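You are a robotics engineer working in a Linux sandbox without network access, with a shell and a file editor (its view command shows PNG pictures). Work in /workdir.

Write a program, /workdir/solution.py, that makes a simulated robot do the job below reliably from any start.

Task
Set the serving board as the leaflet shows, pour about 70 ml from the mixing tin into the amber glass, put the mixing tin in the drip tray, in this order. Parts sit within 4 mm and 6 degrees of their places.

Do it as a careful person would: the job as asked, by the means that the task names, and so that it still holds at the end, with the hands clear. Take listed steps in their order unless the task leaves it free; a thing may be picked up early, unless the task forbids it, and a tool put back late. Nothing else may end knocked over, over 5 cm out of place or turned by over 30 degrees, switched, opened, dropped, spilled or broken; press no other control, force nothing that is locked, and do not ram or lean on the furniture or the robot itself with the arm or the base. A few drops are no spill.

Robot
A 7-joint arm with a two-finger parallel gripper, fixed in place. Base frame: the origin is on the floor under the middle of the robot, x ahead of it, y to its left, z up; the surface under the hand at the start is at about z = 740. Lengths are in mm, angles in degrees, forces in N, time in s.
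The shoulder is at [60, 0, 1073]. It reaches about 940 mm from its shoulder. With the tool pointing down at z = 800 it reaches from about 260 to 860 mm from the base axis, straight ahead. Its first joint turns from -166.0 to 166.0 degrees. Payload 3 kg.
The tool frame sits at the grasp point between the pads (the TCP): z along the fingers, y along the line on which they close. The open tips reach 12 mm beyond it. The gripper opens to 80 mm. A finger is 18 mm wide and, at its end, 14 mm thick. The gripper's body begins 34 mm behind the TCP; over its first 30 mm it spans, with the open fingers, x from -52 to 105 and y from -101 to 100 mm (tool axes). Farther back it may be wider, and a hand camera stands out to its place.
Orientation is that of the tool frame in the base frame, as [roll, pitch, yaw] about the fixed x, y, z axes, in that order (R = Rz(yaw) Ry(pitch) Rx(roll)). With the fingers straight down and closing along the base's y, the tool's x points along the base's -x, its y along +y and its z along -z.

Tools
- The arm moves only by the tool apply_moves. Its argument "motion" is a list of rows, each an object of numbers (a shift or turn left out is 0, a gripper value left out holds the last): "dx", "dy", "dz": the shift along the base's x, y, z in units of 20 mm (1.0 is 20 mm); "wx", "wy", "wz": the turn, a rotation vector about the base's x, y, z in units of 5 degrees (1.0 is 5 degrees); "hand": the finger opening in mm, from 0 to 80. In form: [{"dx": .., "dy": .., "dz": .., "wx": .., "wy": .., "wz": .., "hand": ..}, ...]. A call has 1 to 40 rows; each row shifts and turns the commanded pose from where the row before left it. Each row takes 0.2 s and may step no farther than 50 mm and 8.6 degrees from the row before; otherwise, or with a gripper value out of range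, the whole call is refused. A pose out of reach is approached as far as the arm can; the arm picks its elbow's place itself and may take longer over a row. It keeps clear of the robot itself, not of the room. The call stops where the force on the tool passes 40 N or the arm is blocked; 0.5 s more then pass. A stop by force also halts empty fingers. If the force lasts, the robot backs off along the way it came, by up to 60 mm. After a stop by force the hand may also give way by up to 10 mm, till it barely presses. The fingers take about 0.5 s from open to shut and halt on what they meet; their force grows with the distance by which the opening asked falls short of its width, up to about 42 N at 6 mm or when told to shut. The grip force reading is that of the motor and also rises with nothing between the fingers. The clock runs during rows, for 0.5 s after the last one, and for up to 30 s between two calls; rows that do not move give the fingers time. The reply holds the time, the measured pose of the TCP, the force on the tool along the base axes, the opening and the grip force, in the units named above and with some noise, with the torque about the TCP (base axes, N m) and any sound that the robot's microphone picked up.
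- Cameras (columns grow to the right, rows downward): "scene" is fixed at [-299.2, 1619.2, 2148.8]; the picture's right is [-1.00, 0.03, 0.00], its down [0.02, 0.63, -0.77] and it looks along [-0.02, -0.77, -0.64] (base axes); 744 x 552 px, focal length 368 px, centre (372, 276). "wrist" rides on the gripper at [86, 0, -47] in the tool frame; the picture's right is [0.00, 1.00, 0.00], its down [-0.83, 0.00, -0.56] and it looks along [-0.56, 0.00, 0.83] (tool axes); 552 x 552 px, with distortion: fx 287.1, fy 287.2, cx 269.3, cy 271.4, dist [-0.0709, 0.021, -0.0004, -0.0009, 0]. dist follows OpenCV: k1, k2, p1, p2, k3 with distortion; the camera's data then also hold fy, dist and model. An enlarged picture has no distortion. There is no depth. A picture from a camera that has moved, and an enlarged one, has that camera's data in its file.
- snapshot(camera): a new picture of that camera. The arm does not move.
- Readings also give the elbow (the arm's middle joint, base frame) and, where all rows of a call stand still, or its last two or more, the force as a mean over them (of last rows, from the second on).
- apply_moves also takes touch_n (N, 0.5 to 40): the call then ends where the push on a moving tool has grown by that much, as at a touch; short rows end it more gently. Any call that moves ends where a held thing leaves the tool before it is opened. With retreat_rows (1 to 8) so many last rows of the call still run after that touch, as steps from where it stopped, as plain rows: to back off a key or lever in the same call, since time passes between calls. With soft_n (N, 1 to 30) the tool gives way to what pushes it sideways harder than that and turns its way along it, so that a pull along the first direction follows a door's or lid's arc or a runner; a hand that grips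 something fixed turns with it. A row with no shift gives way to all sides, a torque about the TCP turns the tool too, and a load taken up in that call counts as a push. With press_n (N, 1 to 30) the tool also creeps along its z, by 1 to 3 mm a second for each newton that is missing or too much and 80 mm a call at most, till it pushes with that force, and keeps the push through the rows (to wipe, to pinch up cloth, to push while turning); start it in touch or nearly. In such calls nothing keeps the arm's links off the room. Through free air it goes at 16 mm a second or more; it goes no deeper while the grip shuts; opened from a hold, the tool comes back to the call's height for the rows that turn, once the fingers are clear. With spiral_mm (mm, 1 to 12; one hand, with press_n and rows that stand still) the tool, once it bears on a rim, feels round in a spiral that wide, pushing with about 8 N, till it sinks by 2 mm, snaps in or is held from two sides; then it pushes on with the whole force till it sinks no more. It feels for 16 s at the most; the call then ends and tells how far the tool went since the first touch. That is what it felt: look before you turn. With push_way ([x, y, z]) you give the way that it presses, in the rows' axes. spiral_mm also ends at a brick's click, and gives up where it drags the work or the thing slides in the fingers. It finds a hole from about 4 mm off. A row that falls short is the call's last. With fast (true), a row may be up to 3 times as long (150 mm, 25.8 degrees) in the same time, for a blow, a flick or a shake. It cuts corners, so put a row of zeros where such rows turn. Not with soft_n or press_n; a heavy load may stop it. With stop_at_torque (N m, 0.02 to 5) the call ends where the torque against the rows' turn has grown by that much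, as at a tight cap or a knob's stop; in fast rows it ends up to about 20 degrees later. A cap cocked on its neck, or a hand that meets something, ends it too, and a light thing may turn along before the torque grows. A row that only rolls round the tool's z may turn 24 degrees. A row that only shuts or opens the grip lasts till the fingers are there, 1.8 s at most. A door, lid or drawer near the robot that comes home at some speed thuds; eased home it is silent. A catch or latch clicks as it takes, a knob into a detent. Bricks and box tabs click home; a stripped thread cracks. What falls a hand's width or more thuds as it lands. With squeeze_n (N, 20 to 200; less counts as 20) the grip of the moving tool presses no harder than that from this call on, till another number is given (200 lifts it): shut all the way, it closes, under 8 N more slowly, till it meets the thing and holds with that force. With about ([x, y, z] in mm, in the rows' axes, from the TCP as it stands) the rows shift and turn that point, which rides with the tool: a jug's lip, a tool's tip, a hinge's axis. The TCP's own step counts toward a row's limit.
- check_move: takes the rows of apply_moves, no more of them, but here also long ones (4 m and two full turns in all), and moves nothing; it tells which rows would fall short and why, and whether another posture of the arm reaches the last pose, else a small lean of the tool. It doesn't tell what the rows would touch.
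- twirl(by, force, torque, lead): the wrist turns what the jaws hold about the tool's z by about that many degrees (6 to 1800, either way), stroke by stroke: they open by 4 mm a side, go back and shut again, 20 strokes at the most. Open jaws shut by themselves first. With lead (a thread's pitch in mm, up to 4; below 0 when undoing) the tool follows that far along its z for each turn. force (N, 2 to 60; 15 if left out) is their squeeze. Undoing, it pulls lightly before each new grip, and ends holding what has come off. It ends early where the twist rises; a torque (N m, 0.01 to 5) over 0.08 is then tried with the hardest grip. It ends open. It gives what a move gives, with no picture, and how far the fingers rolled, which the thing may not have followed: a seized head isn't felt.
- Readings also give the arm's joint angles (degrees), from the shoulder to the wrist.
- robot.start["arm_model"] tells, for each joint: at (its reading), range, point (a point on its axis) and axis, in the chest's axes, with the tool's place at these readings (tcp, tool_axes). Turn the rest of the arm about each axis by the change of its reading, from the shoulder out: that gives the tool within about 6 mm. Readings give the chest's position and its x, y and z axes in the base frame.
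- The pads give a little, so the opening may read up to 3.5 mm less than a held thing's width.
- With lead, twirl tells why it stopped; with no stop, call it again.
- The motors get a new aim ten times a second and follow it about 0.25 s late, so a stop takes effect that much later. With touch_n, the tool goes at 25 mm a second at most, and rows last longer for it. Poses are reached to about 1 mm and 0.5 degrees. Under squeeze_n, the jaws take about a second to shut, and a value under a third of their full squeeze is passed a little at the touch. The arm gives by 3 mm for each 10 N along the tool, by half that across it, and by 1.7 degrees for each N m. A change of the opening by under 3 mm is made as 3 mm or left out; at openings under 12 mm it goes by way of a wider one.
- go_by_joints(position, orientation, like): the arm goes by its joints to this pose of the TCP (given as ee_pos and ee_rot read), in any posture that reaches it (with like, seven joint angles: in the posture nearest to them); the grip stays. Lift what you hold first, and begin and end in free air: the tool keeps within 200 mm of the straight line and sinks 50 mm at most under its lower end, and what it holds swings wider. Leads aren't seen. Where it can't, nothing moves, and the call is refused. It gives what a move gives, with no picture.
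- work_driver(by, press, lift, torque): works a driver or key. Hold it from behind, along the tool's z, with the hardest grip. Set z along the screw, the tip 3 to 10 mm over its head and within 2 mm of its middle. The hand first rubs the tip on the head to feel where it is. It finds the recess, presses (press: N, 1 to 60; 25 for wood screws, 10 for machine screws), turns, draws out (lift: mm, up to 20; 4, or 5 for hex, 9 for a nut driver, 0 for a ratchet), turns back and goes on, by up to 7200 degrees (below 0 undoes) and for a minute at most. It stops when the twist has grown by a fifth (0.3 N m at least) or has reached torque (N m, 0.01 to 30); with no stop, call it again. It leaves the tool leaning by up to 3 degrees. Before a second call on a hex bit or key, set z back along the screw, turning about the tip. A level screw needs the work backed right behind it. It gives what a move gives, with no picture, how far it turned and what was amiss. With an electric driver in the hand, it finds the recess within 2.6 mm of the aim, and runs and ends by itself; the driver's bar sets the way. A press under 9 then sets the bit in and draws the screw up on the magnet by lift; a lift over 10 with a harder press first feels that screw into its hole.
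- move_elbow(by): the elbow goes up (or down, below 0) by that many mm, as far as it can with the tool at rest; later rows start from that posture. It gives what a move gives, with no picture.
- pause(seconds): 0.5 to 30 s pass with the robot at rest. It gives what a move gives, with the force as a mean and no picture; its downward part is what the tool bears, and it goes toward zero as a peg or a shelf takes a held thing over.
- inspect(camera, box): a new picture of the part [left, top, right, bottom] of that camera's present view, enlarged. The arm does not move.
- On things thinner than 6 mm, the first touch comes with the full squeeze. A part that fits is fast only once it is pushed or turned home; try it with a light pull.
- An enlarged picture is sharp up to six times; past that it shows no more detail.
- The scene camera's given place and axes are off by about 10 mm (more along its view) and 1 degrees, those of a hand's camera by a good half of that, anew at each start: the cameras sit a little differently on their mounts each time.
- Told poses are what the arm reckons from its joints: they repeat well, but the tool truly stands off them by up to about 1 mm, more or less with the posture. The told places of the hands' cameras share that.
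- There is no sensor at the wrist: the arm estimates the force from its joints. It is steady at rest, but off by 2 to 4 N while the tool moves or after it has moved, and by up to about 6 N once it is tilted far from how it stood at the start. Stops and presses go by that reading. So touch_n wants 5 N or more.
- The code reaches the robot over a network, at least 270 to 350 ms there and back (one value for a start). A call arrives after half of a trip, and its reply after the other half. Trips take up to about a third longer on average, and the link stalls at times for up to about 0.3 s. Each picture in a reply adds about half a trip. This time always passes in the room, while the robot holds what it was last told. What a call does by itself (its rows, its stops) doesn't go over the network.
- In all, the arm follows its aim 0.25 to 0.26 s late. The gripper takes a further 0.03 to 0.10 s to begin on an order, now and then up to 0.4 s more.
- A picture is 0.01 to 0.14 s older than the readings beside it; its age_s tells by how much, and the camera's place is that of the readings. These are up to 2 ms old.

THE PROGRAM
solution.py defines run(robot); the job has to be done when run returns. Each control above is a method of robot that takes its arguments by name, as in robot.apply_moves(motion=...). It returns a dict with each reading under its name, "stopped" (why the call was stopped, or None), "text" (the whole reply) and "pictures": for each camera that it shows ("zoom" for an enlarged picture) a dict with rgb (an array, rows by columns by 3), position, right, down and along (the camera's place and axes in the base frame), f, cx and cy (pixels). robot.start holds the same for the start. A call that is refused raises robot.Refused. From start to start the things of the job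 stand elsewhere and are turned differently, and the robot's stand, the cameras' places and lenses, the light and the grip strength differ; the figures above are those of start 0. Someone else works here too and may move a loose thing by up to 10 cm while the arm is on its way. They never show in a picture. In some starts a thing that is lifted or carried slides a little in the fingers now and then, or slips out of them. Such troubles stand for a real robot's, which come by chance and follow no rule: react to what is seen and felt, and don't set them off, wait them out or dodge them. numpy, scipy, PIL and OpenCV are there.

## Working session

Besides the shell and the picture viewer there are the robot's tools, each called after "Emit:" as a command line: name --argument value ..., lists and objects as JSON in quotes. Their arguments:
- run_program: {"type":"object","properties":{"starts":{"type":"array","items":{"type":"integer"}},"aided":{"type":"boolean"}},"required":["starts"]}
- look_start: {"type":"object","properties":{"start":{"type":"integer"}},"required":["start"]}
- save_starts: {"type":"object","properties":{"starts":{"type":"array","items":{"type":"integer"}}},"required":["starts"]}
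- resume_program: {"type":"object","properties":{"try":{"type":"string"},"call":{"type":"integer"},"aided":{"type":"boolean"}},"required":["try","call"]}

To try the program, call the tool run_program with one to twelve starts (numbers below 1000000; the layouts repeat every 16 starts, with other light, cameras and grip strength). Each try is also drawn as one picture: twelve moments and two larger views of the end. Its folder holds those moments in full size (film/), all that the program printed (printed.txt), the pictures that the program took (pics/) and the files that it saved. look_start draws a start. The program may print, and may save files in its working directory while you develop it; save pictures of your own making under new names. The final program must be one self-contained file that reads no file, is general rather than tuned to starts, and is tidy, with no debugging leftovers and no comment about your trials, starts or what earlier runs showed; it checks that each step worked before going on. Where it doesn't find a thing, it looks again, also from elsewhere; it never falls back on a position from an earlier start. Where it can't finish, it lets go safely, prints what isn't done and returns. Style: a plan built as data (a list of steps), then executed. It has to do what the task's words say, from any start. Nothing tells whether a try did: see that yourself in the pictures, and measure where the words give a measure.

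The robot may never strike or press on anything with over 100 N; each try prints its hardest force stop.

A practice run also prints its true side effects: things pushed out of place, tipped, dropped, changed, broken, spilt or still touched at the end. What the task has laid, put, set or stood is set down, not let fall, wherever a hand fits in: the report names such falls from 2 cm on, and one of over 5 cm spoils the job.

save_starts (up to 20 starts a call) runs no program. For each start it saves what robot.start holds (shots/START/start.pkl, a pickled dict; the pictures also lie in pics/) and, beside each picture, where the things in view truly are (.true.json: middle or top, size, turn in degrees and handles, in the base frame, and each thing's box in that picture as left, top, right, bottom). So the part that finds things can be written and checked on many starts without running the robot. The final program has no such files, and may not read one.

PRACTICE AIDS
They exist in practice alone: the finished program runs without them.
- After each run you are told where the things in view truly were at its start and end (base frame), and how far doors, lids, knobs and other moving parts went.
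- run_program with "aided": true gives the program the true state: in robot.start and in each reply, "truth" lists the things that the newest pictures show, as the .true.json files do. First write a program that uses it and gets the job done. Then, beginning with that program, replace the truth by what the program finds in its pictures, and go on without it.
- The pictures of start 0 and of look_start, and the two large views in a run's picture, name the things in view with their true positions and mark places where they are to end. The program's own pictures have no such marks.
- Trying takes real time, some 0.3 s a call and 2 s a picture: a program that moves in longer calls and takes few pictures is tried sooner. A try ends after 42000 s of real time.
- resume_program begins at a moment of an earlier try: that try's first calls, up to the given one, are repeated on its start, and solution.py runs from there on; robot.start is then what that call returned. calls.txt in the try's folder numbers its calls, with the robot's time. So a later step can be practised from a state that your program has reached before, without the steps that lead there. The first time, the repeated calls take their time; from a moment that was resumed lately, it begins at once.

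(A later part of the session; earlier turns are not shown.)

```bash
cd /workdir && cat src/55_liquid.py src/60_scene.py
```

```text
# ---------------------------------------------------------------------------------------------
# The liquid in the tin
# ---------------------------------------------------------------------------------------------

def tin_bore(depth):
    return TIN_BORE + (TIN_FOOT_BORE - TIN_BORE) * depth / TIN_DEPTH


def volume_below(depth):
    top, foot = tin_bore(depth), TIN_FOOT_BORE
    return np.pi / 3 * (TIN_DEPTH - depth) * (top * top + top * foot + foot * foot) / 1000


def volume_kept(tilt):
    """What the tin can hold when it is tilted this far."""
    depths = np.linspace(0, TIN_DEPTH, 400)
    radii = tin_bore(depths)
    chord = np.clip((TIN_BORE - depths / np.tan(np.radians(tilt))) / radii, -1, 1)
    areas = radii ** 2 * (np.arccos(chord) - chord * np.sqrt(1 - chord ** 2))
    return areas.mean() * TIN_DEPTH / 1000


def tilt_keeping(volume):
    return brentq(lambda tilt: volume_kept(tilt) - np.clip(volume, 2.0, 225.0), 1.0, 90.0)


def volume_seen(view, tin):
    """What the tin holds, from the size of the liquid's yellow surface as seen through the mouth."""
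    tin = refine([view], KINDS["mixing tin"], tin.row, (1.0, 0.5, 0.25), rise=True, turn=False)
    yellow = cv2.GaussianBlur(view.logs[..., :2].mean(2) - view.logs[..., 2], (0, 0), 1.0)
    depths, aside, scores = np.arange(20.0, TIN_DEPTH, 0.5), np.arange(-5.0, 5.1, 0.5), []
    offsets, ring = spread(np.zeros(5), aside, aside, 0, 0, 0)[:, None, :3], circle(1.0, count=48)
    for depth in depths:
        points = tin.points([0, 0, -depth]) + offsets + tin_bore(depth) * ring[:, :3]
        share = (tin.top[2] - view.eye[2]) / (points[..., 2:] - view.eye[2])
        at_mouth = view.eye + share * (points - view.eye) - tin.top
        edge, shown = view.edge_along(points, ring[:, 3:6], 0.35)
        shown = shown * (np.linalg.norm(at_mouth, axis=-1) < TIN_BORE - 0.7)
        inside, outside = (view.sample(yellow, view.pixels(points + way * ring[:, :3]))
                           for way in (-0.6, 0.6))
        found = ((edge + np.clip((inside - outside) / 0.15, -1, 1)) * shown).sum(1)
        scores.append((found / (0.7 * shown.sum(1) + 0.3 * len(ring))).max())
    if max(scores) < 0.8:
        raise Missing("the level in the tin cannot be seen")
    return volume_below(depths[np.argmax(scores)])


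# ---------------------------------------------------------------------------------------------
# Keeping track of the table
# ---------------------------------------------------------------------------------------------

# Places of the camera round the board: outward, leftward, turn and lean of the hand.
SURVEY = ((40, 230, 90, 10), (-150, 240, 125, 15), (-180, 0, 180, 5), (-20, 0, 180, 20),
          (-150, -240, 235, 15), (40, -230, 270, 10), (110, 0, 350, 30))
SWEEPS = ((-20.0, 25.0, 70.0), (95.0, 48.0, 2.0, -45.0, -90.0, -135.0))
FLOORS = {"board": BOARD_HEIGHT, "drip tray": TRAY_FLOOR, "ice tray": TRAY_FLOOR}
LOOSE = ("soda glass", "amber glass", "mixing tin", "lime", "strainer", "strainer rest")
CLOSE, HELD, ICE_BLOCKS = (1.0, 0.5), 0.45, 6


@dataclass
class Hold:
    """How a thing sits in the hand: the hand's lean when the thing is upright, and the way from
    the TCP to the thing's top then (ahead, left, up). In a makeshift hold, which only serves to
    shift the thing, it is turned and tilted by `lie` at that lean."""
    name: str
    lean: float
    offset: np.ndarray
    lie: tuple = (0.0, 0.0)

    @property
    def makeshift(self):
        return any(self.lie)

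    @property
    def sideways(self):
        return self.lean > 58

    def frame(self, axes):
        """The thing's axes as columns, for the given axes of the tool."""
        return axes @ tool_axes(0.0, self.lean).T

    def pose_for(self, top, heading, tilt=0.0, roll=0.0):
        pose = Pose(top, heading, self.lean - tilt, roll)
        return pose.shifted(-self.frame(pose.axes) @ self.offset)

    @property
    def load(self):
        body = Thing(self.offset, *self.lie).points(kind_of(self.name).body)
        return body @ tool_axes(0.0, self.lean)


class Scene:
    """What stands where, kept up to date by looking."""

    def __init__(self, arm):
        self.arm, self.lens = arm, arm.robot.start["pictures"]["wrist"]
        self.mount, self.sweep_views, self.surveys, self.fresh = np.zeros(6), [], 0, False
        self.things, self.hold, self.placed, self.doubts = {}, None, {}, []
        self.ice_in, self.clutter, self.table = {}, None, None

    def __getitem__(self, name):
        if name not in self.things:
            raise Missing(f"the {name} has not been found")
        return self.things[name]

    @property
    def ice_left(self):
        return ICE_BLOCKS - sum(self.ice_in.values())

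    def held(self):
        point, axes = self.arm.measured()
        frame = self.hold.frame(axes)
        ahead, _, up = turned(*self.hold.lie) @ frame.T
        top, tilt = point + frame @ self.hold.offset, np.degrees(np.arccos(min(up[2], 1)))
        return Thing(top, azimuth_of(ahead)) if tilt < 3 else Thing(top, azimuth_of(up), tilt)

    def floor(self, middle, radius, pitch=3.0):
        """Points that a thing may rest on."""
        points = table_points(middle, radius, pitch)
        for name in FLOORS.keys() & self.things.keys():
            points[self.within(name, points), 2] += FLOORS[name]
        for at, _ in RECESSES.values():
            off = (points - self["board"].points([*at, 0]))[:, :2]
            points[np.hypot(*off.T) < 6, 2] -= RECESS_DEPTH
        return points

    def within(self, name, points):
        local = (points - self[name].top) @ turned(self[name].yaw, 0.0).T
        return (abs(local) < KINDS[name].body.max(0))[..., :2].all(-1)

    def hull(self, name):
        return self[name].points(kind_of(name).body)

    def room(self, *without):
        """The height map of all but the named things."""
        room = copy.copy(self.clutter)
        for name in self.things.keys() - without:
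            body = self.hull(name)
            room.build(room.covered(body), np.ceil(body[:, 2].max() / 2) * 2)
        return room

    def free_spots(self, *without):
        room = self.room(*without)
        inland = room.distance_to(~self.table | (room.heights > 0)) > 45
        return room.points()[::12, ::12][inland[::12, ::12]]

    def picture(self, at=None, size=None, of_held=False):
        """A new picture; enlarged to span `size` round the point `at`, if that is given."""
        point, axes = self.arm.measured()
        hiding = [point + body @ axes.T for body in hand_bodies(self.arm.opening)]
        if self.hold and not of_held:
            hiding.append(point + self.hold.load @ axes.T)
        if at is None:
            reply = self.arm.robot.snapshot(camera="wrist")
            return View(reply["pictures"]["wrist"], hiding, self.mount)
        x, y, z = ((at - point) @ axes - CAMERA_AT) @ CAMERA_AXES
        scale, whole = self.lens["f"] / max(z, 20.0), len(self.lens["rgb"])
        half = np.clip(scale * size / 2, whole / 12, whole / 2)
        middle = np.clip(np.array([self.lens["cx"] + scale * x, self.lens["cy"] + scale * y]),
                         half, whole - half)
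        box = [int(value) for value in (*(middle - half), *(middle + half))]
        reply = self.arm.robot.inspect(camera="wrist", box=box)
        return View(reply["pictures"]["zoom"], hiding, self.mount)

    def sweep(self):
        """Looks round for the board."""
        linkage, boards = self.arm.linkage, []
        for bearings in SWEEPS:
            here = linkage.bearing(self.arm.point)
            for bearing in min(bearings, bearings[::-1], key=lambda way: abs(way[0] - here)):
                point = at_height(linkage.shoulder + 420 * level(bearing), 1230.0)
                self.arm.travel(Pose(point, bearing + 180, 5.0))
                view, floor = self.picture(), table_points(linkage.shoulder, 950.0, 4.0)
                shown = view.sample(view.clear, view.pixels(floor)) > 0
                boards.append(find_board([view], floor[shown]))
                self.sweep_views.append(view)
            best = max(boards, key=lambda board: board.score)
            if best.score > 0.65:
                return best
        raise Missing("the board is nowhere to be seen")

    def survey(self):
        """Looks at the table from all sides, each time from other places, and finds everything."""
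        linkage, views, closer = self.arm.linkage, [], []
        on_board = [self.hull(name) for name in self.placed]
        ice_tray = self.things.get("ice tray") if self.ice_left else None
        board = self.things.pop("board", None) or self.sweep()
        bearing = linkage.bearing(board.top)
        middle = linkage.at_reach(board.top, min(620.0, apart(board.top, linkage.shoulder)))
        middle += min(self.surveys, 1) * 40 * level(bearing + 140 * self.surveys)
        self.surveys += 1
        for outward, leftward, turn, lean in SURVEY:
            eye = middle + outward * level(bearing) + leftward * level(bearing + 90)
            pose = Pose(at_height(eye, 1200.0), bearing + turn, lean)
            pose = pose.shifted(-pose.axes @ CAMERA_AT)
            if linkage.ease([pose]) > 2:
                self.arm.travel(pose)
                views.append(self.picture())
                if ice_tray:
                    closer.append(self.picture(ice_tray.top, 440.0))
        if not self.mount.any():
            self.mount = fit_mount(views)
        for view in views + self.sweep_views:
            view.remount(self.mount)
        self.refind_board([view.hidden_by(view.hiding + on_board) for view in views], board)
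        self.identify(views, closer)
        self.map_clutter(views + self.sweep_views)
        self.sweep_views, self.fresh = [], True

    def refind_board(self, views, board):
        board = max(find_board(views, table_points(board.top, 250.0)),
                    refine(views, KINDS["board"], board.row), key=lambda thing: thing.score)
        if board.score < (0.65 if self.placed else 0.85):
            raise Missing("the board is not where it seemed to be")
        self.things = {"board": board}

    def identify(self, views, closer):
        board = self["board"]
        for name in ("drip tray", "ice tray"):
            found = candidates(views, KINDS[name], table_points(board.top, 480.0))[0]
            if found.score > 0.75:
                self.things[name] = found
        for name, step in self.placed.items():
            self.things[name] = step.goal(self)
        floor = self.floor(board.top, 480.0)
        claims = [(name, thing) for name in LOOSE if name not in self.placed
                  for thing in candidates(views, KINDS[name], floor, 6) if thing.score > 0.7]
        if self.ice_left:
            floor = self.floor(self["ice tray"].top, min(190.0 + 120 * len(self.doubts), 430.0), 3.5)
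            blocks = candidates(closer or views, KINDS["ice block"], floor, 20)
            claims += [(f"ice block {number}", block) for block in blocks if block.score > 0.42
                       for number in range(self.ice_left)]
        for name, thing in sorted(claims, key=self.merit, reverse=True):
            if name not in self.things and not self.overlaps(name, thing):
                self.things[name] = thing

    def merit(self, claim):
        """A find counts for less where a close look has failed, and the strainer's plain rest
        for less than the strainer, whose rim it passes for."""
        name, thing = claim
        failed = sum(kind is kind_of(name) and apart(top, thing.top) < 15
                     for kind, top in self.doubts)
        return thing.score - 0.2 * failed - 0.07 * (name == "strainer rest")

    def overlaps(self, name, thing):
        kind = kind_of(name)
        return any(apart(kind.middle(thing), kind_of(other).middle(self[other]))
                   < 0.7 * (kind.radius + kind_of(other).radius)
                   for other in self.things.keys() - FLOORS.keys())

    def map_clutter(self, views):
        """Maps what else hides the table. The wider a thing is, the taller it is taken to be."""
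        clutter = self.clutter = HeightMap(self["board"].top)
        floor = clutter.points()
        likes, clears = np.swapaxes([view.like(floor, TABLE_HUE) for view in views], 0, 1)
        bare = cv2.GaussianBlur((likes * clears).sum(0) / (clears.sum(0) + 0.1), (0, 0), 1.2)
        _, regions, sizes, _ = cv2.connectedComponentsWithStats((bare > 0.5).astype(np.uint8))
        self.table = clutter.covered(floor[regions == 1 + sizes[1:, cv2.CC_STAT_AREA].argmax()])
        unknown = clutter.distance_to(self.room().heights > 0) > 10
        inside = clutter.distance_to(~(self.table & unknown & (bare < 0.22)))
        for width, margin, height in ((6.0, 6.0, 36.0), (36.0, 60.0, 80.0), (60.0, 10.0, 170.0)):
            clutter.build(clutter.distance_to(inside > width) <= margin, TABLE + height)

    def examine(self, name):
        """Looks closely for a loose thing at and about its place."""
        kind, thought = kind_of(name), self[name]
        view = self.picture(thought.top, 125.0)
        found = candidates([view], kind, self.floor(kind.middle(thought), 26.0, 1.5), 3, CLOSE)[0]
        if found.score < kind.sure:
            self.doubts.append((kind, thought.top))
            raise Missing(f"the {name} is not where it was")
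        self.things[name] = found
        return found

    def confirm(self, name, view, rise=False):
        """Makes sure that a thing is within a few mm of its place, and tells just where."""
        if name in FLOORS:
            hulls = [self.hull(other) for other in self.things.keys() - FLOORS.keys()]
            view = view.hidden_by(view.hiding + hulls)
        found = refine([view], kind_of(name), self[name].row, (2.0, *CLOSE), rise)
        if found.score < kind_of(name).sure - 0.2:
            raise Missing(f"the {name} is not where it should be")
        return found

    def look_into(self, name, glass):
        """A close view into a glass, and the point of its axis that is level with the ice's top."""
        depth = GLASS_HEIGHT - GLASS_FLOOR - self.ice_in[name] * ICE
        view = self.picture(glass.top - depth / 3 * UP, 100.0, of_held=True)
        return view, refine([view], KINDS[name], glass.row, CLOSE).top - depth * UP

    def top_block(self, name):
        """The top ice block in a standing glass, with its place given from the glass's axis."""
        (view, middle), aside = self.look_into(name, self[name]), np.arange(-9.5, 9.6, 0.5)
        poses = spread(Thing(middle).row, aside, aside, 0, np.arange(-45.0, 45.0, 2.0), 0)
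        scores = ICE_FROM_ABOVE.line_score([view], poses, 0.4)
        poses, scores = (values[np.argsort(-scores)[:3000]] for values in (poses, scores))
        scores = scores + 0.5 * KINDS["ice block"].line_score([view], poses, 0.4)
        best = poses[scores.argmax()]
        return Thing(best[:3] - middle, best[3], score=float(scores.max()))

    def ice_ahead(self):
        """How far a square stack of ice lies off the held glass's axis, toward the camera.

        The far edge of the top block shows as the start of a band of straight lines.
        """
        view, middle = self.look_into(self.hold.name, self.held())
        xs, ys = np.arange(-28.0, 0.0, 0.25), np.arange(-9.0, 9.1, 0.5)
        grid = np.stack(np.meshgrid(xs, ys, -ICE_ROUNDING), -1)[:, :, 0]
        soft, bands = cv2.GaussianBlur(view.logs, (0, 0), 0.7), []
        for yaw in self.arm.pose.heading + np.arange(-6.0, 6.1, 1.5):
            strip = view.sample(soft, view.pixels(Thing(middle, yaw).points(grid)))
            low, high = np.percentile(np.gradient(strip, xs, axis=1), [25, 75], axis=0)
            bands.append(np.linalg.norm(np.maximum(low, 0) + np.minimum(high, 0), axis=1))
        band = np.minimum(np.sqrt(max(bands, key=np.sum)), 0.5)
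        before, after = np.full(12, -1 / 12), np.full(16, 1 / 16)
        return xs[np.correlate(band, [*before, *after]).argmax() + len(before) + 2] + ICE / 2

    def check_neighbours(self):
        """Makes sure that the tall things under the hand have not been moved."""
        if self.fresh:
            self.fresh = False
            return
        view = self.picture()
        for name in self.things.keys() - self.placed.keys():
            kind, thing = kind_of(name), self[name]
            shown = view.sample(view.clear, view.pixels(thing.points(kind.lines[0][:, :3])))
            if (kind.height > 100 and apart(thing.top, self.arm.point) < 260 and shown.mean() > 0.8
                    and refine([view], kind, thing.row).score < 0.7):
                raise Missing(f"the {name} seems to have been moved")

    def check_hold(self):
        """Sees whether the held thing has slid or swung. Tells whether it was seen at all."""
        hold, (point, axes) = self.hold, self.arm.measured()
        view, kind = self.picture(self.held().top, 130.0, of_held=True), kind_of(hold.name)
        kind = replace(kind, lines=kind.lines + kind.lifted)

        def best(changes, blur):
            frames = axes @ tool_axes(0.0, hold.lean + changes[:, 3]).transpose(0, 2, 1)
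            tops = point + np.einsum("nij,nj->ni", frames, hold.offset + changes[:, :3])
            tilts = np.degrees(np.arccos(np.minimum(frames[:, 2, 2], 1)))
            scores = kind.line_score([view], np.c_[tops, azimuth_of(frames[..., 2]), tilts], blur)
            return scores.max(), changes[scores.argmax()]

        nearby = np.arange(-1.0, 1.1, 0.25)
        found = best(spread(np.zeros(5), range(-6, 7), 0, range(-30, 5), range(-12, 13, 2), 0), 1.0)
        stayed, moved = (best(spread(change, nearby, 0, nearby, nearby, 0), 0.5)
                         for change in (np.zeros(5), found[1]))
        if moved[0] > max(stayed[0] + 0.15, HELD):
            hold.offset, hold.lean = hold.offset + moved[1][:3], hold.lean + moved[1][3]
        return max(stayed[0], moved[0]) > HELD
```

```bash
cd /workdir && sed -n 1,270p src/70_skills.py
```

```text
# ---------------------------------------------------------------------------------------------
# Taking, setting down and pouring
# ---------------------------------------------------------------------------------------------

@dataclass(frozen=True)
class Grip:
    """The openings on the way to a thing, asked for on it and read on it, how far below its top
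    the pads reach, and how far past its place it may be pushed when it is set down."""
    wide: float
    shut: float
    width: float
    reach: float
    push: float = 3.0


GRIPS = {"soda glass": Grip(78.0, 0.0, 57.5, 32.0), "amber glass": Grip(78.0, 0.0, 57.5, 32.0),
         "mixing tin": Grip(78.0, 0.0, 53.3, 32.0), "strainer": Grip(76.0, 0.0, 58.0, 12.5),
         "ice block": Grip(44.0, 0.0, 28.1, 18.0), "lime": Grip(68.0, 50.7, 49.8, 9.5, 0.0)}
LEANS, SLANTS = np.arange(-30.0, 41.0, 10.0), np.arange(-36.0, 37.0, 8.0)
SIDE_LEAN, SIDE_OFFSET, SIDE_APPROACH = 70.0, (4.0, 0.0, 55.0), 30.0
SIDE_TURNS = (-120.0, -105.0, -90.0, -75.0, -60.0, -45.0, 70.0, 85.0, 100.0, 115.0, 130.0)
UNFIT = -7.0
CARRY, GENTLY = dict(speed=200.0, spin=40.0), dict(speed=120.0, spin=25.0)
# A glass is rocked by this angle. At a stop from this many mm a row, its ice slides about as far as
# from the wall to the middle.
ROCKING, SLIDE_STRIDE = 25.0, 40.0
# The lip stays this far short of the strainer's middle, the tin this far over its rim, and this much
# liquid stays in the tin over what a level surface at the lip would leave.
LIP_SHORT, LIP_GAP, CLING = 9.0, 6.0, 17.0


def grip_of(name):
    return GRIPS[name.rstrip(" 0123456789")]


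def pad_drop(lean):
    """How far the lowest corner of a pad lies under the TCP."""
    return TIP * np.cos(np.radians(lean)) + PAD_HALF_WIDTH * abs(np.sin(np.radians(lean)))


def stand_off(pose):
    """From where the hand comes to a grip at this pose, once it is down at its height."""
    return pose.shifted(-SIDE_APPROACH * (pose.lean > 58) * level(pose.heading))


class Pouring:
    """The tin's poses over the strainer's mouth, as low as the tin and the hand can go."""
    ROLLS = np.arange(1.0, 91.0, 3.0)

    def __init__(self, hold, mouth):
        self.hold, self.mouth, needs = hold, mouth, []
        skin = np.vstack([hold.load, HAND_SKIN, finger_skin(2 * TIN)])
        for pose in (self.lip_at_mouth(0.0, roll) for roll in self.ROLLS):
            x, y, z = (pose.point + skin @ pose.axes.T - mouth).T
            beside = np.maximum(np.hypot(x, y) - STRAINER - 3, 0)
            needs.append((LIP_GAP - beside ** 3 / 3 - z).max())
        self.lifts = (needs - 2.5 * abs(self.ROLLS - self.ROLLS[:, None])).max(1)

    def lip_at_mouth(self, heading, roll):
        pose, way = self.hold.pose_for(self.mouth, heading, roll=roll), np.copysign(90 - SKEW, -roll)
        lip = self.hold.frame(pose.axes) @ (TIN * level(way))
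        return pose.shifted(-LIP_SHORT * level(heading + way) - lip)

    def pose(self, heading, roll):
        lift = np.interp(abs(roll), self.ROLLS, self.lifts)
        return self.lip_at_mouth(heading, roll).shifted(lift * UP)


class Planner:
    """Chooses holds and poses that the arm reaches with ease and that leave the hand room."""

    def __init__(self, scene):
        self.scene, self.linkage, self.tried = scene, scene.arm.linkage, []

    def turn(self, pose):
        return wrap(pose.heading - self.linkage.bearing(pose.point))

    def top_holds(self, name):
        """Holds from above, as deep as the pads may reach and the gripper's body allows."""
        radians = np.radians(LEANS)
        room = (28 - kind_of(name).radius * abs(np.sin(radians))) / np.cos(radians)
        depths = np.minimum(grip_of(name).reach - pad_drop(LEANS), room)
        return [Hold(name, lean, depth * UP) for lean, depth in zip(LEANS, depths)]

    def poses(self, hold, thing):
        """The poses in which the hand has this hold on the thing where it is."""
        if hold.makeshift:
            return [hold.pose_for(thing.top, thing.yaw - hold.lie[0])]
        if thing.tilt:
            return [hold.pose_for(thing.top, thing.yaw, thing.tilt),
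                    hold.pose_for(thing.top, thing.yaw + 180, -thing.tilt)]
        square = kind_of(hold.name).period or hold.name in self.scene.ice_in
        headings = thing.yaw + np.arange(0.0, 360.0, 90.0 if square else 15.0)
        if hold.sideways:
            headings = self.linkage.bearing(thing.top) + np.array(SIDE_TURNS)
        return [hold.pose_for(thing.top, heading) for heading in headings]

    def rate(self, name, groups, *without):
        """Rates groups of poses, all of one size. A glass with ice is best held so that the
        camera sees into it."""
        poses, room = sum(groups, []), self.scene.room(name, *without)
        rating = rate_poses(self.linkage, room, poses, grip_of(name).wide)
        if poses[0].lean > 58:
            behind = [stand_off(pose) for pose in poses]
            rating = np.minimum(rating, rate_poses(self.linkage, room, behind, grip_of(name).wide))
        elif name in self.scene.ice_in:
            rating -= [0.3 * abs(p.lean - LEANS.max()) for p in poses]
        else:
            rating -= [0.05 * abs(p.lean - 10) + 2 * (p.lean < -5) - 0.003 * abs(self.turn(p))
                       for p in poses]
        return (rating - self.worn(poses)).reshape(len(groups), -1)

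    def worn(self, poses):
        """What poses lose for being like those that have been tried in this step."""
        return [3.0 * sum(apart(p.point, old.point) < 20 and abs(wrap(p.heading - old.heading)) < 40
                          for old in self.tried) for p in poses]

    def under(self, thing):
        """The trays that the thing is in."""
        return [tray for tray in FLOORS.keys() & self.scene.things.keys() - {"board"}
                if self.scene.within(tray, thing.top)]

    def top_grip(self, name, goal, onto=None, *without):
        """The rating, hold and pose of the grip from above that suits the goal too."""
        holds = self.top_holds(name)
        picks = [self.poses(hold, self.scene[name]) for hold in holds]
        picking = self.rate(name, picks, *self.under(self.scene[name]), *without)
        putting = self.rate(name, [self.poses(hold, goal) for hold in holds], onto, *without)
        rating = np.minimum(picking.max(1), putting.max(1))
        best = rating.argmax()
        return rating[best], holds[best], picks[best][picking[best].argmax()]

    def makeshift_grip(self, name, *without):
        """The rating, hold and pose of the best grip at a slant, for a block or a toppled thing."""
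        thing = self.scene[name]
        ways = list(itertools.product(range(0, 360, 180 if thing.tilt else 90), SLANTS, LEANS))
        holds = [Hold(name, lean, 4 * UP + 6 * bool(thing.tilt) * level(side + slant),
                      (side + slant, thing.tilt)) for side, slant, lean in ways]
        picks = [self.poses(hold, thing) for hold in holds]
        rating = self.rate(name, picks, *self.under(thing), *without)[:, 0]
        best = np.argmax(rating - [0.15 * abs(slant) for _, slant, _ in ways])
        return rating[best], holds[best], picks[best][0]

    def best_grip(self, step, *without):
        """The best grip on any thing that would do for the step; a makeshift one only at need."""
        scene, goal = self.scene, step.goal(self.scene)
        names = [name for name in scene.things if name.rstrip(" 0123456789") == step.name]
        plans = [self.top_grip(name, goal, step.onto, *without) for name in names or [step.name]]
        if all(rating < 0 for rating, *_ in plans):
            others = [self.makeshift_grip(name, *without) for name in names
                      if scene[name].tilt or kind_of(name).period]
            plans += [(min(rating - 2, 0), hold, pose) for rating, hold, pose in others]
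        return max(plans, key=lambda plan: plan[0])

    def roomy(self, name, places):
        """Those of the places at which the thing could be taken well."""
        groups = [[pose for hold in self.top_holds(name)[::2] for pose in self.poses(hold, place)]
                  for place in places]
        return [place for place, rating in zip(places, self.rate(name, groups)) if rating.max() > 8]

    def put_down(self, goals, *onto):
        """The rating, goal and pose that are best for the thing in the hand."""
        hold, here = self.scene.hold, self.scene.arm.pose
        groups = [self.poses(hold, goal) for goal in goals]
        rating = self.rate(hold.name, groups, *onto)
        if hold.sideways:
            rating[:, np.sign(SIDE_TURNS) != np.sign(self.turn(here))] = -np.inf
        liking = rating - 0.5 * np.sqrt(np.arange(len(goals)))[:, None]
        row, column = np.unravel_index(liking.argmax(), rating.shape)
        return rating[row, column], goals[row], groups[row][column]

    def pours(self, hold):
        """For each way that the hand may point: the rating, heading and side of the best pour."""
        scene = self.scene
        mouth, room = scene["strainer"].top, scene.room(hold.name, "amber glass", "strainer")
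        ways = list(itertools.product(np.arange(-130.0, 131.0, 10.0), (-1, 1)))
        bearing, rolls = self.linkage.bearing(mouth), (1.0, 25.0, 45.0, 56.0, 66.0, 76.0, 86.0)
        pouring = Pouring(hold, mouth)
        poses = [pouring.pose(bearing + turn, side * roll) for turn, side in ways for roll in rolls]
        ratings = rate_poses(self.linkage, room, poses, 2 * TIN, hold.load, scene.room(hold.name))
        ratings = ratings.reshape(-1, len(rolls)).min(1)
        return {way: max((rating, bearing + turn, side) for rating, (turn, side) in zip(ratings, ways)
                         if turn * way > 0) for way in (-1, 1)}

    def side_grip(self, places):
        """The rating, place and pose that are best for taking the tin from the side to pour."""
        hold = Hold("mixing tin", SIDE_LEAN, np.array(SIDE_OFFSET))
        groups, pours = [self.poses(hold, place) for place in places], self.pours(hold)
        rating = self.rate(hold.name, groups)
        rating = np.minimum(rating, [pours[np.sign(turn)][0] for turn in SIDE_TURNS]) + rating / 100
        row, column = np.unravel_index(rating.argmax(), rating.shape)
        return rating[row, column], places[row], hold, groups[row][column]


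class Worker:
    """Carries out the steps, and checks each part of them."""

    def __init__(self, robot):
        self.arm = Arm(robot)
        self.scene = Scene(self.arm)
        self.planner = Planner(self.scene)
        self.origin, self.first_volume, self.homes = None, None, {}

    def pace(self):
        hold = self.scene.hold
        return GENTLY if hold and hold.name in ("mixing tin", *self.scene.ice_in) else CARRY

    def come_over(self, pose):
        self.planner.tried.append(pose)
        self.arm.travel(pose.raised_to(TRAVEL_HEIGHT), **self.pace())
        self.scene.check_neighbours()

    def rise(self):
        pose = self.arm.pose
        if not self.scene.hold and pose.point[2] < TABLE + TIN_HEIGHT:
            pose = stand_off(pose)
        self.arm.move(pose, pose.raised_to(max(TRAVEL_HEIGHT, pose.point[2])), **self.pace())

    def holds_on(self):
        """Whether the thing is still in the hand. A soft thing cannot be felt there."""
        grip = grip_of(self.scene.hold.name)
        return self.scene.check_hold() if grip.shut else self.arm.opening > 0.7 * grip.width

    def see_hold(self):
        """Notes how the thing sits in the hand. Ice only has to be there, as it is let fall."""
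        name = self.scene.hold.name
        if not self.holds_on():
            raise Trouble(f"the {name} has left the hand")
        if not (grip_of(name).shut or name.startswith("ice") or self.scene.hold.makeshift):
            self.scene.check_hold()

    def let_go(self):
        scene, name = self.scene, self.scene.hold.name
        scene.things[name], scene.hold = scene.held(), None
        self.arm.grip(grip_of(name).wide)

    def take(self, hold, planned):
        """Looks closely at a thing, grips it, lifts it a little and makes sure of the hold."""
        arm, scene, name, grip = self.arm, self.scene, hold.name, grip_of(hold.name)
        thought, hover = scene[name], stand_off(planned)
        peak = scene.hull(name)[:, 2].max()
        arm.grip(grip.wide)
        self.come_over(hover)
        arm.move(hover.raised_to(peak + max(45, 105 - (hover.axes @ CAMERA_AT)[2])))
        thing = scene.examine(name)
        period = 360.0 if thing.tilt else kind_of(name).period
        turn = wrap(thing.yaw - thought.yaw, period) if period else 0.0
        if apart(thing.top, thought.top) > 9 or abs(thing.tilt - thought.tilt) + abs(turn) > 12:
            raise Trouble(f"the {name} has shifted")
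        pose = hold.pose_for(thing.top, planned.heading + turn, hold.lean - planned.lean)
        arm.settle(stand_off(pose).raised_to(peak + 24))
        if apart(scene.confirm(name, scene.picture(thing.top, 100.0)).top, thing.top) > 5:
            raise Trouble(f"the {name} has shifted")
        if arm.feel_down(pose.point[2]) or (hold.sideways and arm.feel_to(pose)):
            raise Trouble(f"the hand met something on its way to the {name}")
        arm.settle(pose)
        (arm.pinch if grip.shut else arm.grip)(grip.shut)
        if abs(arm.opening - grip.width) > (12 if hold.makeshift else 3):
            arm.grip(grip.wide)
            raise Trouble(f"the fingers did not close well on the {name}")
        scene.hold, self.origin, depth = hold, scene.things.pop(name), hold.offset[2]
        hold.lean += pose_of(*arm.measured()).lean - pose.lean
        arm.move(pose.shifted(45 * UP), **GENTLY)
        self.see_hold()
        if depth - hold.offset[2] > 0.5 * grip.reach:
            arm.feel_down(pose.point[2])
            self.let_go()
            raise Trouble(f"the {name} has slid too far in the fingers")
```

```bash
cd /workdir && sed -n 270,520p src/70_skills.py; cat src/80_plan.py
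```

```text
            raise Trouble(f"the {name} has slid too far in the fingers")

    def lower(self, goal, heading):
        """Lowers the held thing till it bears, and lets go once it is down at the goal."""
        arm, scene, name = self.arm, self.scene, self.scene.hold.name
        pose = scene.hold.pose_for(goal.top, heading)

        def short():
            return scene.held().top[2] - goal.top[2]

        arm.settle(pose.shifted(30 * UP))
        arm.feel_down(pose.point[2] - grip_of(name).push, step=2.5)
        if short() > 3:
            self.see_hold()
        if short() > 5 and name.endswith("glass"):
            arm.press_down(force=8.0, spiral=4.0)
        if short() > 5:
            raise Missing(f"the {name} does not go down to its place")
        self.let_go()
        scene[name].top[2] = goal.top[2]

    def spots(self, name, near):
        """Free places on the table for a thing, the nearest first."""
        spots = sorted(self.scene.free_spots(name), key=lambda spot: apart(spot, near))
        if not spots:
            raise Trouble(f"there is no free place for the {name}")
        kind, hold = kind_of(name), self.scene.hold
        height, tilt = kind.toppled if hold and hold.lie[1] else (kind.height, 0.0)
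        return [Thing(spot + height * UP, 50.0 * count, tilt) for count, spot in enumerate(spots)]

    def set_aside(self, places=None):
        """Sets the held thing down by feel; at or near where it was, unless places are given."""
        arm, name = self.arm, self.scene.hold.name
        places = places or [self.origin][bool(self.origin.tilt):] + self.spots(name, self.origin.top)
        rating, _, pose = self.planner.put_down(places[:160], *self.planner.under(places[0]))
        if rating < UNFIT:
            raise Trouble(f"the hand has no room to set the {name} down")
        arm.travel(pose.raised_to(TRAVEL_HEIGHT), **self.pace())
        arm.move(pose.shifted(35 * UP), **self.pace())
        arm.feel_down(pose.point[2] - 2 * grip_of(name).push, step=2.5)
        self.let_go()
        self.rise()

    def move_tin_clear(self, *busy):
        """Stands the tin where it is easy to take from the side, and far from the busy places."""
        spots = self.spots("mixing tin", self.scene["board"].top)[:240]
        for berth in (150.0, 120.0, 90.0, 0.0):
            far = [spot for spot in spots if all(apart(spot.top, at) >= berth for at in busy)]
            rating, place, *_ = self.planner.side_grip(far[::1 + len(far) // 80] or spots[-1:])
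            if rating > 3:
                break
        self.take(*self.planner.top_grip("mixing tin", place)[1:])
        self.set_aside([place])

    def shift(self, hold, pose):
        """Takes a thing as it can be taken, and lays it where there is room for a proper grip."""
        self.take(hold, pose)
        self.set_aside(self.planner.roomy(hold.name, self.spots(hold.name, self.origin.top)[:120]))

    def fetch(self, step):
        """Sees to it that the hand holds the step's thing in a way that suits its goal."""
        scene, planner, goal = self.scene, self.planner, step.goal(self.scene)
        if scene.hold:
            if (scene.hold.name.startswith(step.name) and not scene.hold.makeshift
                    and planner.put_down([goal], step.onto)[0] > 3):
                return
            self.set_aside()
        for _ in range(3):
            rating, hold, pose = planner.best_grip(step)
            if rating < 3 and planner.best_grip(step, "mixing tin")[0] > rating + 3:
                waiting = scene.things.keys() - scene.placed.keys() - {*FLOORS, "mixing tin"}
                self.move_tin_clear(goal.top, *(scene[name].top for name in waiting))
            elif rating < UNFIT:
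                break
            elif hold.makeshift:
                self.shift(hold, pose)
            else:
                return self.take(hold, pose)
        raise Missing(f"the hand has no room for the {step.name}")

    def aim(self, step):
        """Brings the held thing over its goal and looks at both. Gives the hand's heading."""
        scene, kind = self.scene, kind_of(step.name)
        _, goal, pose = self.planner.put_down([step.goal(scene)], step.onto)
        self.come_over(pose)
        self.arm.move(pose.shifted(160 * UP), **self.pace())
        self.see_hold()
        if not scene.hold.sideways:
            view = scene.picture(goal.top - kind.height * UP, 2 * kind_of(step.onto).radius + 40)
            seen = scene.confirm(step.onto, view)
            if seen.score > kind_of(step.onto).sure:
                scene.things[step.onto] = seen
        return pose.heading

    def look_down_on(self, point, height=TRAVEL_HEIGHT):
        """Brings the camera straight above the point, with the hand turned little."""
        arm = self.arm
        poses = [Pose(at_height(point, height), arm.pose.heading + turn, lean)
                 for turn in sorted(range(-150, 181, 30), key=abs) for lean in (20.0, 34.0, 5.0)]
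        poses = [pose.shifted(-pose.axes @ CAMERA_AT * [1, 1, 0]) for pose in poses]
        rating = np.minimum(rate_poses(arm.linkage, self.scene.room(), poses, arm.opening), 9)
        pose = poses[np.argmax(rating - self.planner.worn(poses))]
        arm.travel(pose)
        self.planner.tried.append(pose)

    def put(self, step):
        scene = self.scene
        self.fetch(step)
        heading = self.aim(step)
        self.lower(step.goal(scene), heading)
        self.rise()
        self.look_down_on(scene[step.name].top)
        if step.onto in FLOORS:
            view = scene.picture(scene[step.onto].top, 2 * kind_of(step.onto).radius + 40)
            scene.things[step.onto] = scene.confirm(step.onto, view)
        view = scene.picture(scene[step.name].top, 110.0)
        seen, goal = scene.confirm(step.name, view, rise=True), step.goal(scene)
        scene.things[step.name] = scene.confirm(step.name, view)
        if apart(seen.top, goal.top) > step.slack or abs(seen.top[2] - goal.top[2]) > 7:
            raise Missing(f"the {step.name} stands off its place")
        scene.placed[step.name] = self.homes[step.name] = step

    def drop(self, step):
        """Lets an ice block into a glass from just above the rim, as the fingers do not fit in."""
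        arm, scene = self.arm, self.scene
        self.fetch(step)
        heading = self.aim(step)
        pose = scene.hold.pose_for(step.goal(scene).top, heading)
        pose = pose.raised_to(scene[step.onto].top[2] + pad_drop(pose.lean) + 2.5)
        arm.settle(pose.shifted(30 * UP))
        if arm.feel_down(pose.point[2]) and self.holds_on():
            raise Missing(f"the ice block does not pass the rim of the {step.onto}")
        arm.true_up(pose)
        scene.hold = None
        scene.ice_in[step.onto] = scene.ice_in.get(step.onto, 0) + 1
        arm.grip(grip_of(step.name).wide)

    def centre_ice(self):
        """Rocks the held glass, which squares its ice and lines it up against one wall. Then the
        glass gathers speed and stops short, so that the ice slides back. All this is done anew
        till the ice has come to lie in the middle."""
        arm, scene, linkage, stride = self.arm, self.scene, self.arm.linkage, SLIDE_STRIDE
        here = arm.pose.raised_to(TRAVEL_HEIGHT)
        point = linkage.at_reach(here.point, min(apart(here.point, linkage.shoulder), 600.0))
        heading = linkage.bearing(point) + np.copysign(90, self.planner.turn(here))
        for count, allowed in enumerate(np.linspace(1.2, 2.6, 14)):
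            pose, way = Pose(point, heading, scene.hold.lean), -stride * level(heading)
            arm.travel(pose, **GENTLY)
            swings = ROCKING * np.sin(np.arange(1, 21 if count else 121) * np.pi / 10)
            arm.run([replace(pose, lean=pose.lean + swing) for swing in swings])
            arm.move(pose.shifted(-1.5 * way), **GENTLY)
            arm.run([pose.shifted(share * way) for share in (-1.3, -0.9, -0.3, 0.5, 1.5)])
            self.see_hold()
            short = scene.ice_ahead()
            if abs(short) < allowed:
                break
            stride = min(stride + 0.4 * short, 48.0)

    def right_ice(self, step):
        """Sees to it that the ice in a glass lies in its middle and square with the board."""
        scene, name, home = self.scene, step.onto, self.homes[step.onto]
        for attempt in range(4):
            if name not in scene.placed:
                self.put(home)
            self.look_down_on(scene[name].top, scene[name].top[2] + 45)
            block = scene.top_block(name)
            distance, turn = np.linalg.norm(block.top), wrap(block.yaw - scene["board"].yaw, 90)
            if block.score > 0.75 and distance < 2.9 and abs(turn) < 4.5:
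                return
            if attempt == 3:
                print(f"The ice in the {name} stays {distance:.0f} mm and {turn:.0f} degrees off.")
                return
            del scene.placed[name]
            scene[name].yaw = scene["board"].yaw
            self.fetch(home)
            self.centre_ice()

    def take_tin_from_side(self):
        if self.scene.hold:
            self.set_aside()
        rating, _, hold, pose = self.planner.side_grip([self.scene["mixing tin"]])
        if rating < 7:
            self.move_tin_clear()
            rating, _, hold, pose = self.planner.side_grip([self.scene["mixing tin"]])
        if rating < 0:
            raise Missing("the hand has no room to pour with the mixing tin")
        self.take(hold, pose)

    def volume_in_tin(self):
        self.arm.wait(1.0)
        self.see_hold()
        tin = self.scene.held()
        return volume_seen(self.scene.picture(tin.top - 15 * UP, 90.0).hidden_by([]), tin)

    def tip(self, heading, side, volume, keep):
        """Rolls the tin over the strainer till it would keep that much, and back upright."""
        arm, scene = self.arm, self.scene
        first, last = tilt_keeping(volume) - 6, tilt_keeping(keep)

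        def poses(tilts):
            pouring = Pouring(scene.hold, scene["strainer"].top)
            return [pouring.pose(heading, side * max(tilt, 1e-3)) for tilt in tilts]

        def eased(start, end, rows):
            return start + (end - start) * (1 - np.cos(np.linspace(0, np.pi, rows + 1)[1:])) / 2

        arm.travel(poses([0.0])[0], **GENTLY)
        stopped = arm.follow(poses(eased(0.0, first, 16)))
        if not stopped and scene.check_hold():
            flow = np.linspace(first, last, 2 + int((last - first) / 1.2))
            stopped = arm.follow(poses([*flow, *[last] * 10, *eased(last, 0.0, 19)]))
        if abs(arm.pose.roll) > 1:
            arm.follow(poses(eased(abs(arm.pose.roll), 0.0, 19)))
            raise Trouble(f"the pour was broken off ({stopped or 'the tin is not seen well'})")

    def pour(self, step):
        scene = self.scene
        if not (scene.hold and scene.hold.sideways):
            self.take_tin_from_side()
        volume = self.volume_in_tin()
        self.first_volume = self.first_volume or volume
        wanted = max(self.first_volume - step.volume, 0.0)
        keep = wanted - CLING
        _, heading, side = self.planner.pours(scene.hold)[np.sign(self.planner.turn(self.arm.pose))]
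        for _ in range(3):
            if volume < wanted + 4:
                print(f"Poured {self.first_volume - volume:.0f} ml.")
                return
            self.tip(heading, side, volume, keep)
            volume = self.volume_in_tin()
            keep -= volume - wanted
        raise Trouble("too little comes out of the tin")

    def recover(self, survey):
        """Brings the hand back to a safe height, and looks at the table anew if that is asked."""
        arm, scene = self.arm, self.scene
        if scene.hold:
            arm.wait(0.6)
            if not self.holds_on():
                arm.grip(grip_of(scene.hold.name).wide)
                scene.things[scene.hold.name], scene.hold = self.origin, None
        self.rise()
        if survey:
            if scene.hold:
                self.set_aside()
            scene.survey()


# ---------------------------------------------------------------------------------------------
# The plan
# ---------------------------------------------------------------------------------------------

@dataclass(frozen=True)
class Step:
    """`skill` is done with the thing `name`, whose top is to end at `at` from the top of `onto`."""
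    words: str
    skill: object
    name: str
    onto: str
    at: tuple = (0.0, 0.0, 0.0)
    slack: float = 3.5
    volume: float = 0.0

    def goal(self, scene):
        return Thing(scene[self.onto].points(self.at), scene["board"].yaw)


def into_recess(name, recess):
    at = (*RECESSES[recess][0], KINDS[name].height - RECESS_DEPTH)
    return Step(f"the {name} in the {recess}", Worker.put, name, "board", at)


def ice_into(name):
    steps = []
    for count in (1, 2, 3):
        steps += [Step(f"ice block {count} into the {name}", Worker.drop, "ice block", name,
                       (0.0, 0.0, GRIPS["ice block"].reach + 2.5)),
                  Step(f"a square stack of {count} in the {name}", Worker.right_ice, "ice block",
                       name)]
    return steps


PLAN = [
    into_recess("soda glass", "end recess"),
    into_recess("amber glass", "middle recess"),
    *ice_into("amber glass"),
    *ice_into("soda glass"),
    into_recess("lime", "small recess"),
    Step("the strainer on the amber glass", Worker.put, "strainer", "amber glass",
         (0.0, 0.0, STRAINER_BAND)),
    Step("70 ml in the amber glass", Worker.pour, "mixing tin", "strainer", volume=70.0),
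    Step("the mixing tin in the drip tray", Worker.put, "mixing tin", "drip tray",
         (0.0, 0.0, TIN_HEIGHT + TRAY_FLOOR - DRIP_TRAY_HEIGHT), slack=15.0),
]
ATTEMPTS = 8


def carry_out(worker, step, refused):
    """Tries a step till it has worked. Tells whether it has."""
    worker.planner.tried.clear()
    troubled, unsure = False, not worker.scene.things
    for _ in range(ATTEMPTS):
        try:
            if troubled or unsure:
                worker.recover(unsure)
            unsure = False
            step.skill(worker, step)
            return True
        except (Trouble, refused) as trouble:
            print(f"Trouble with {step.words}: {trouble}.")
            troubled, unsure = True, unsure or isinstance(trouble, Missing)
    return False


def run(robot):
    worker = Worker(robot)
    for count, step in enumerate(PLAN):
        if not carry_out(worker, step, robot.Refused):
            try:
                worker.recover(False)
                if worker.scene.hold:
                    worker.set_aside()
            except (Trouble, robot.Refused) as trouble:
                print(f"Trouble with letting go: {trouble}.")
            print("Not done: " + "; ".join(step.words for step in PLAN[count:]) + ".")
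            return
        print(f"Done: {step.words}.")
```

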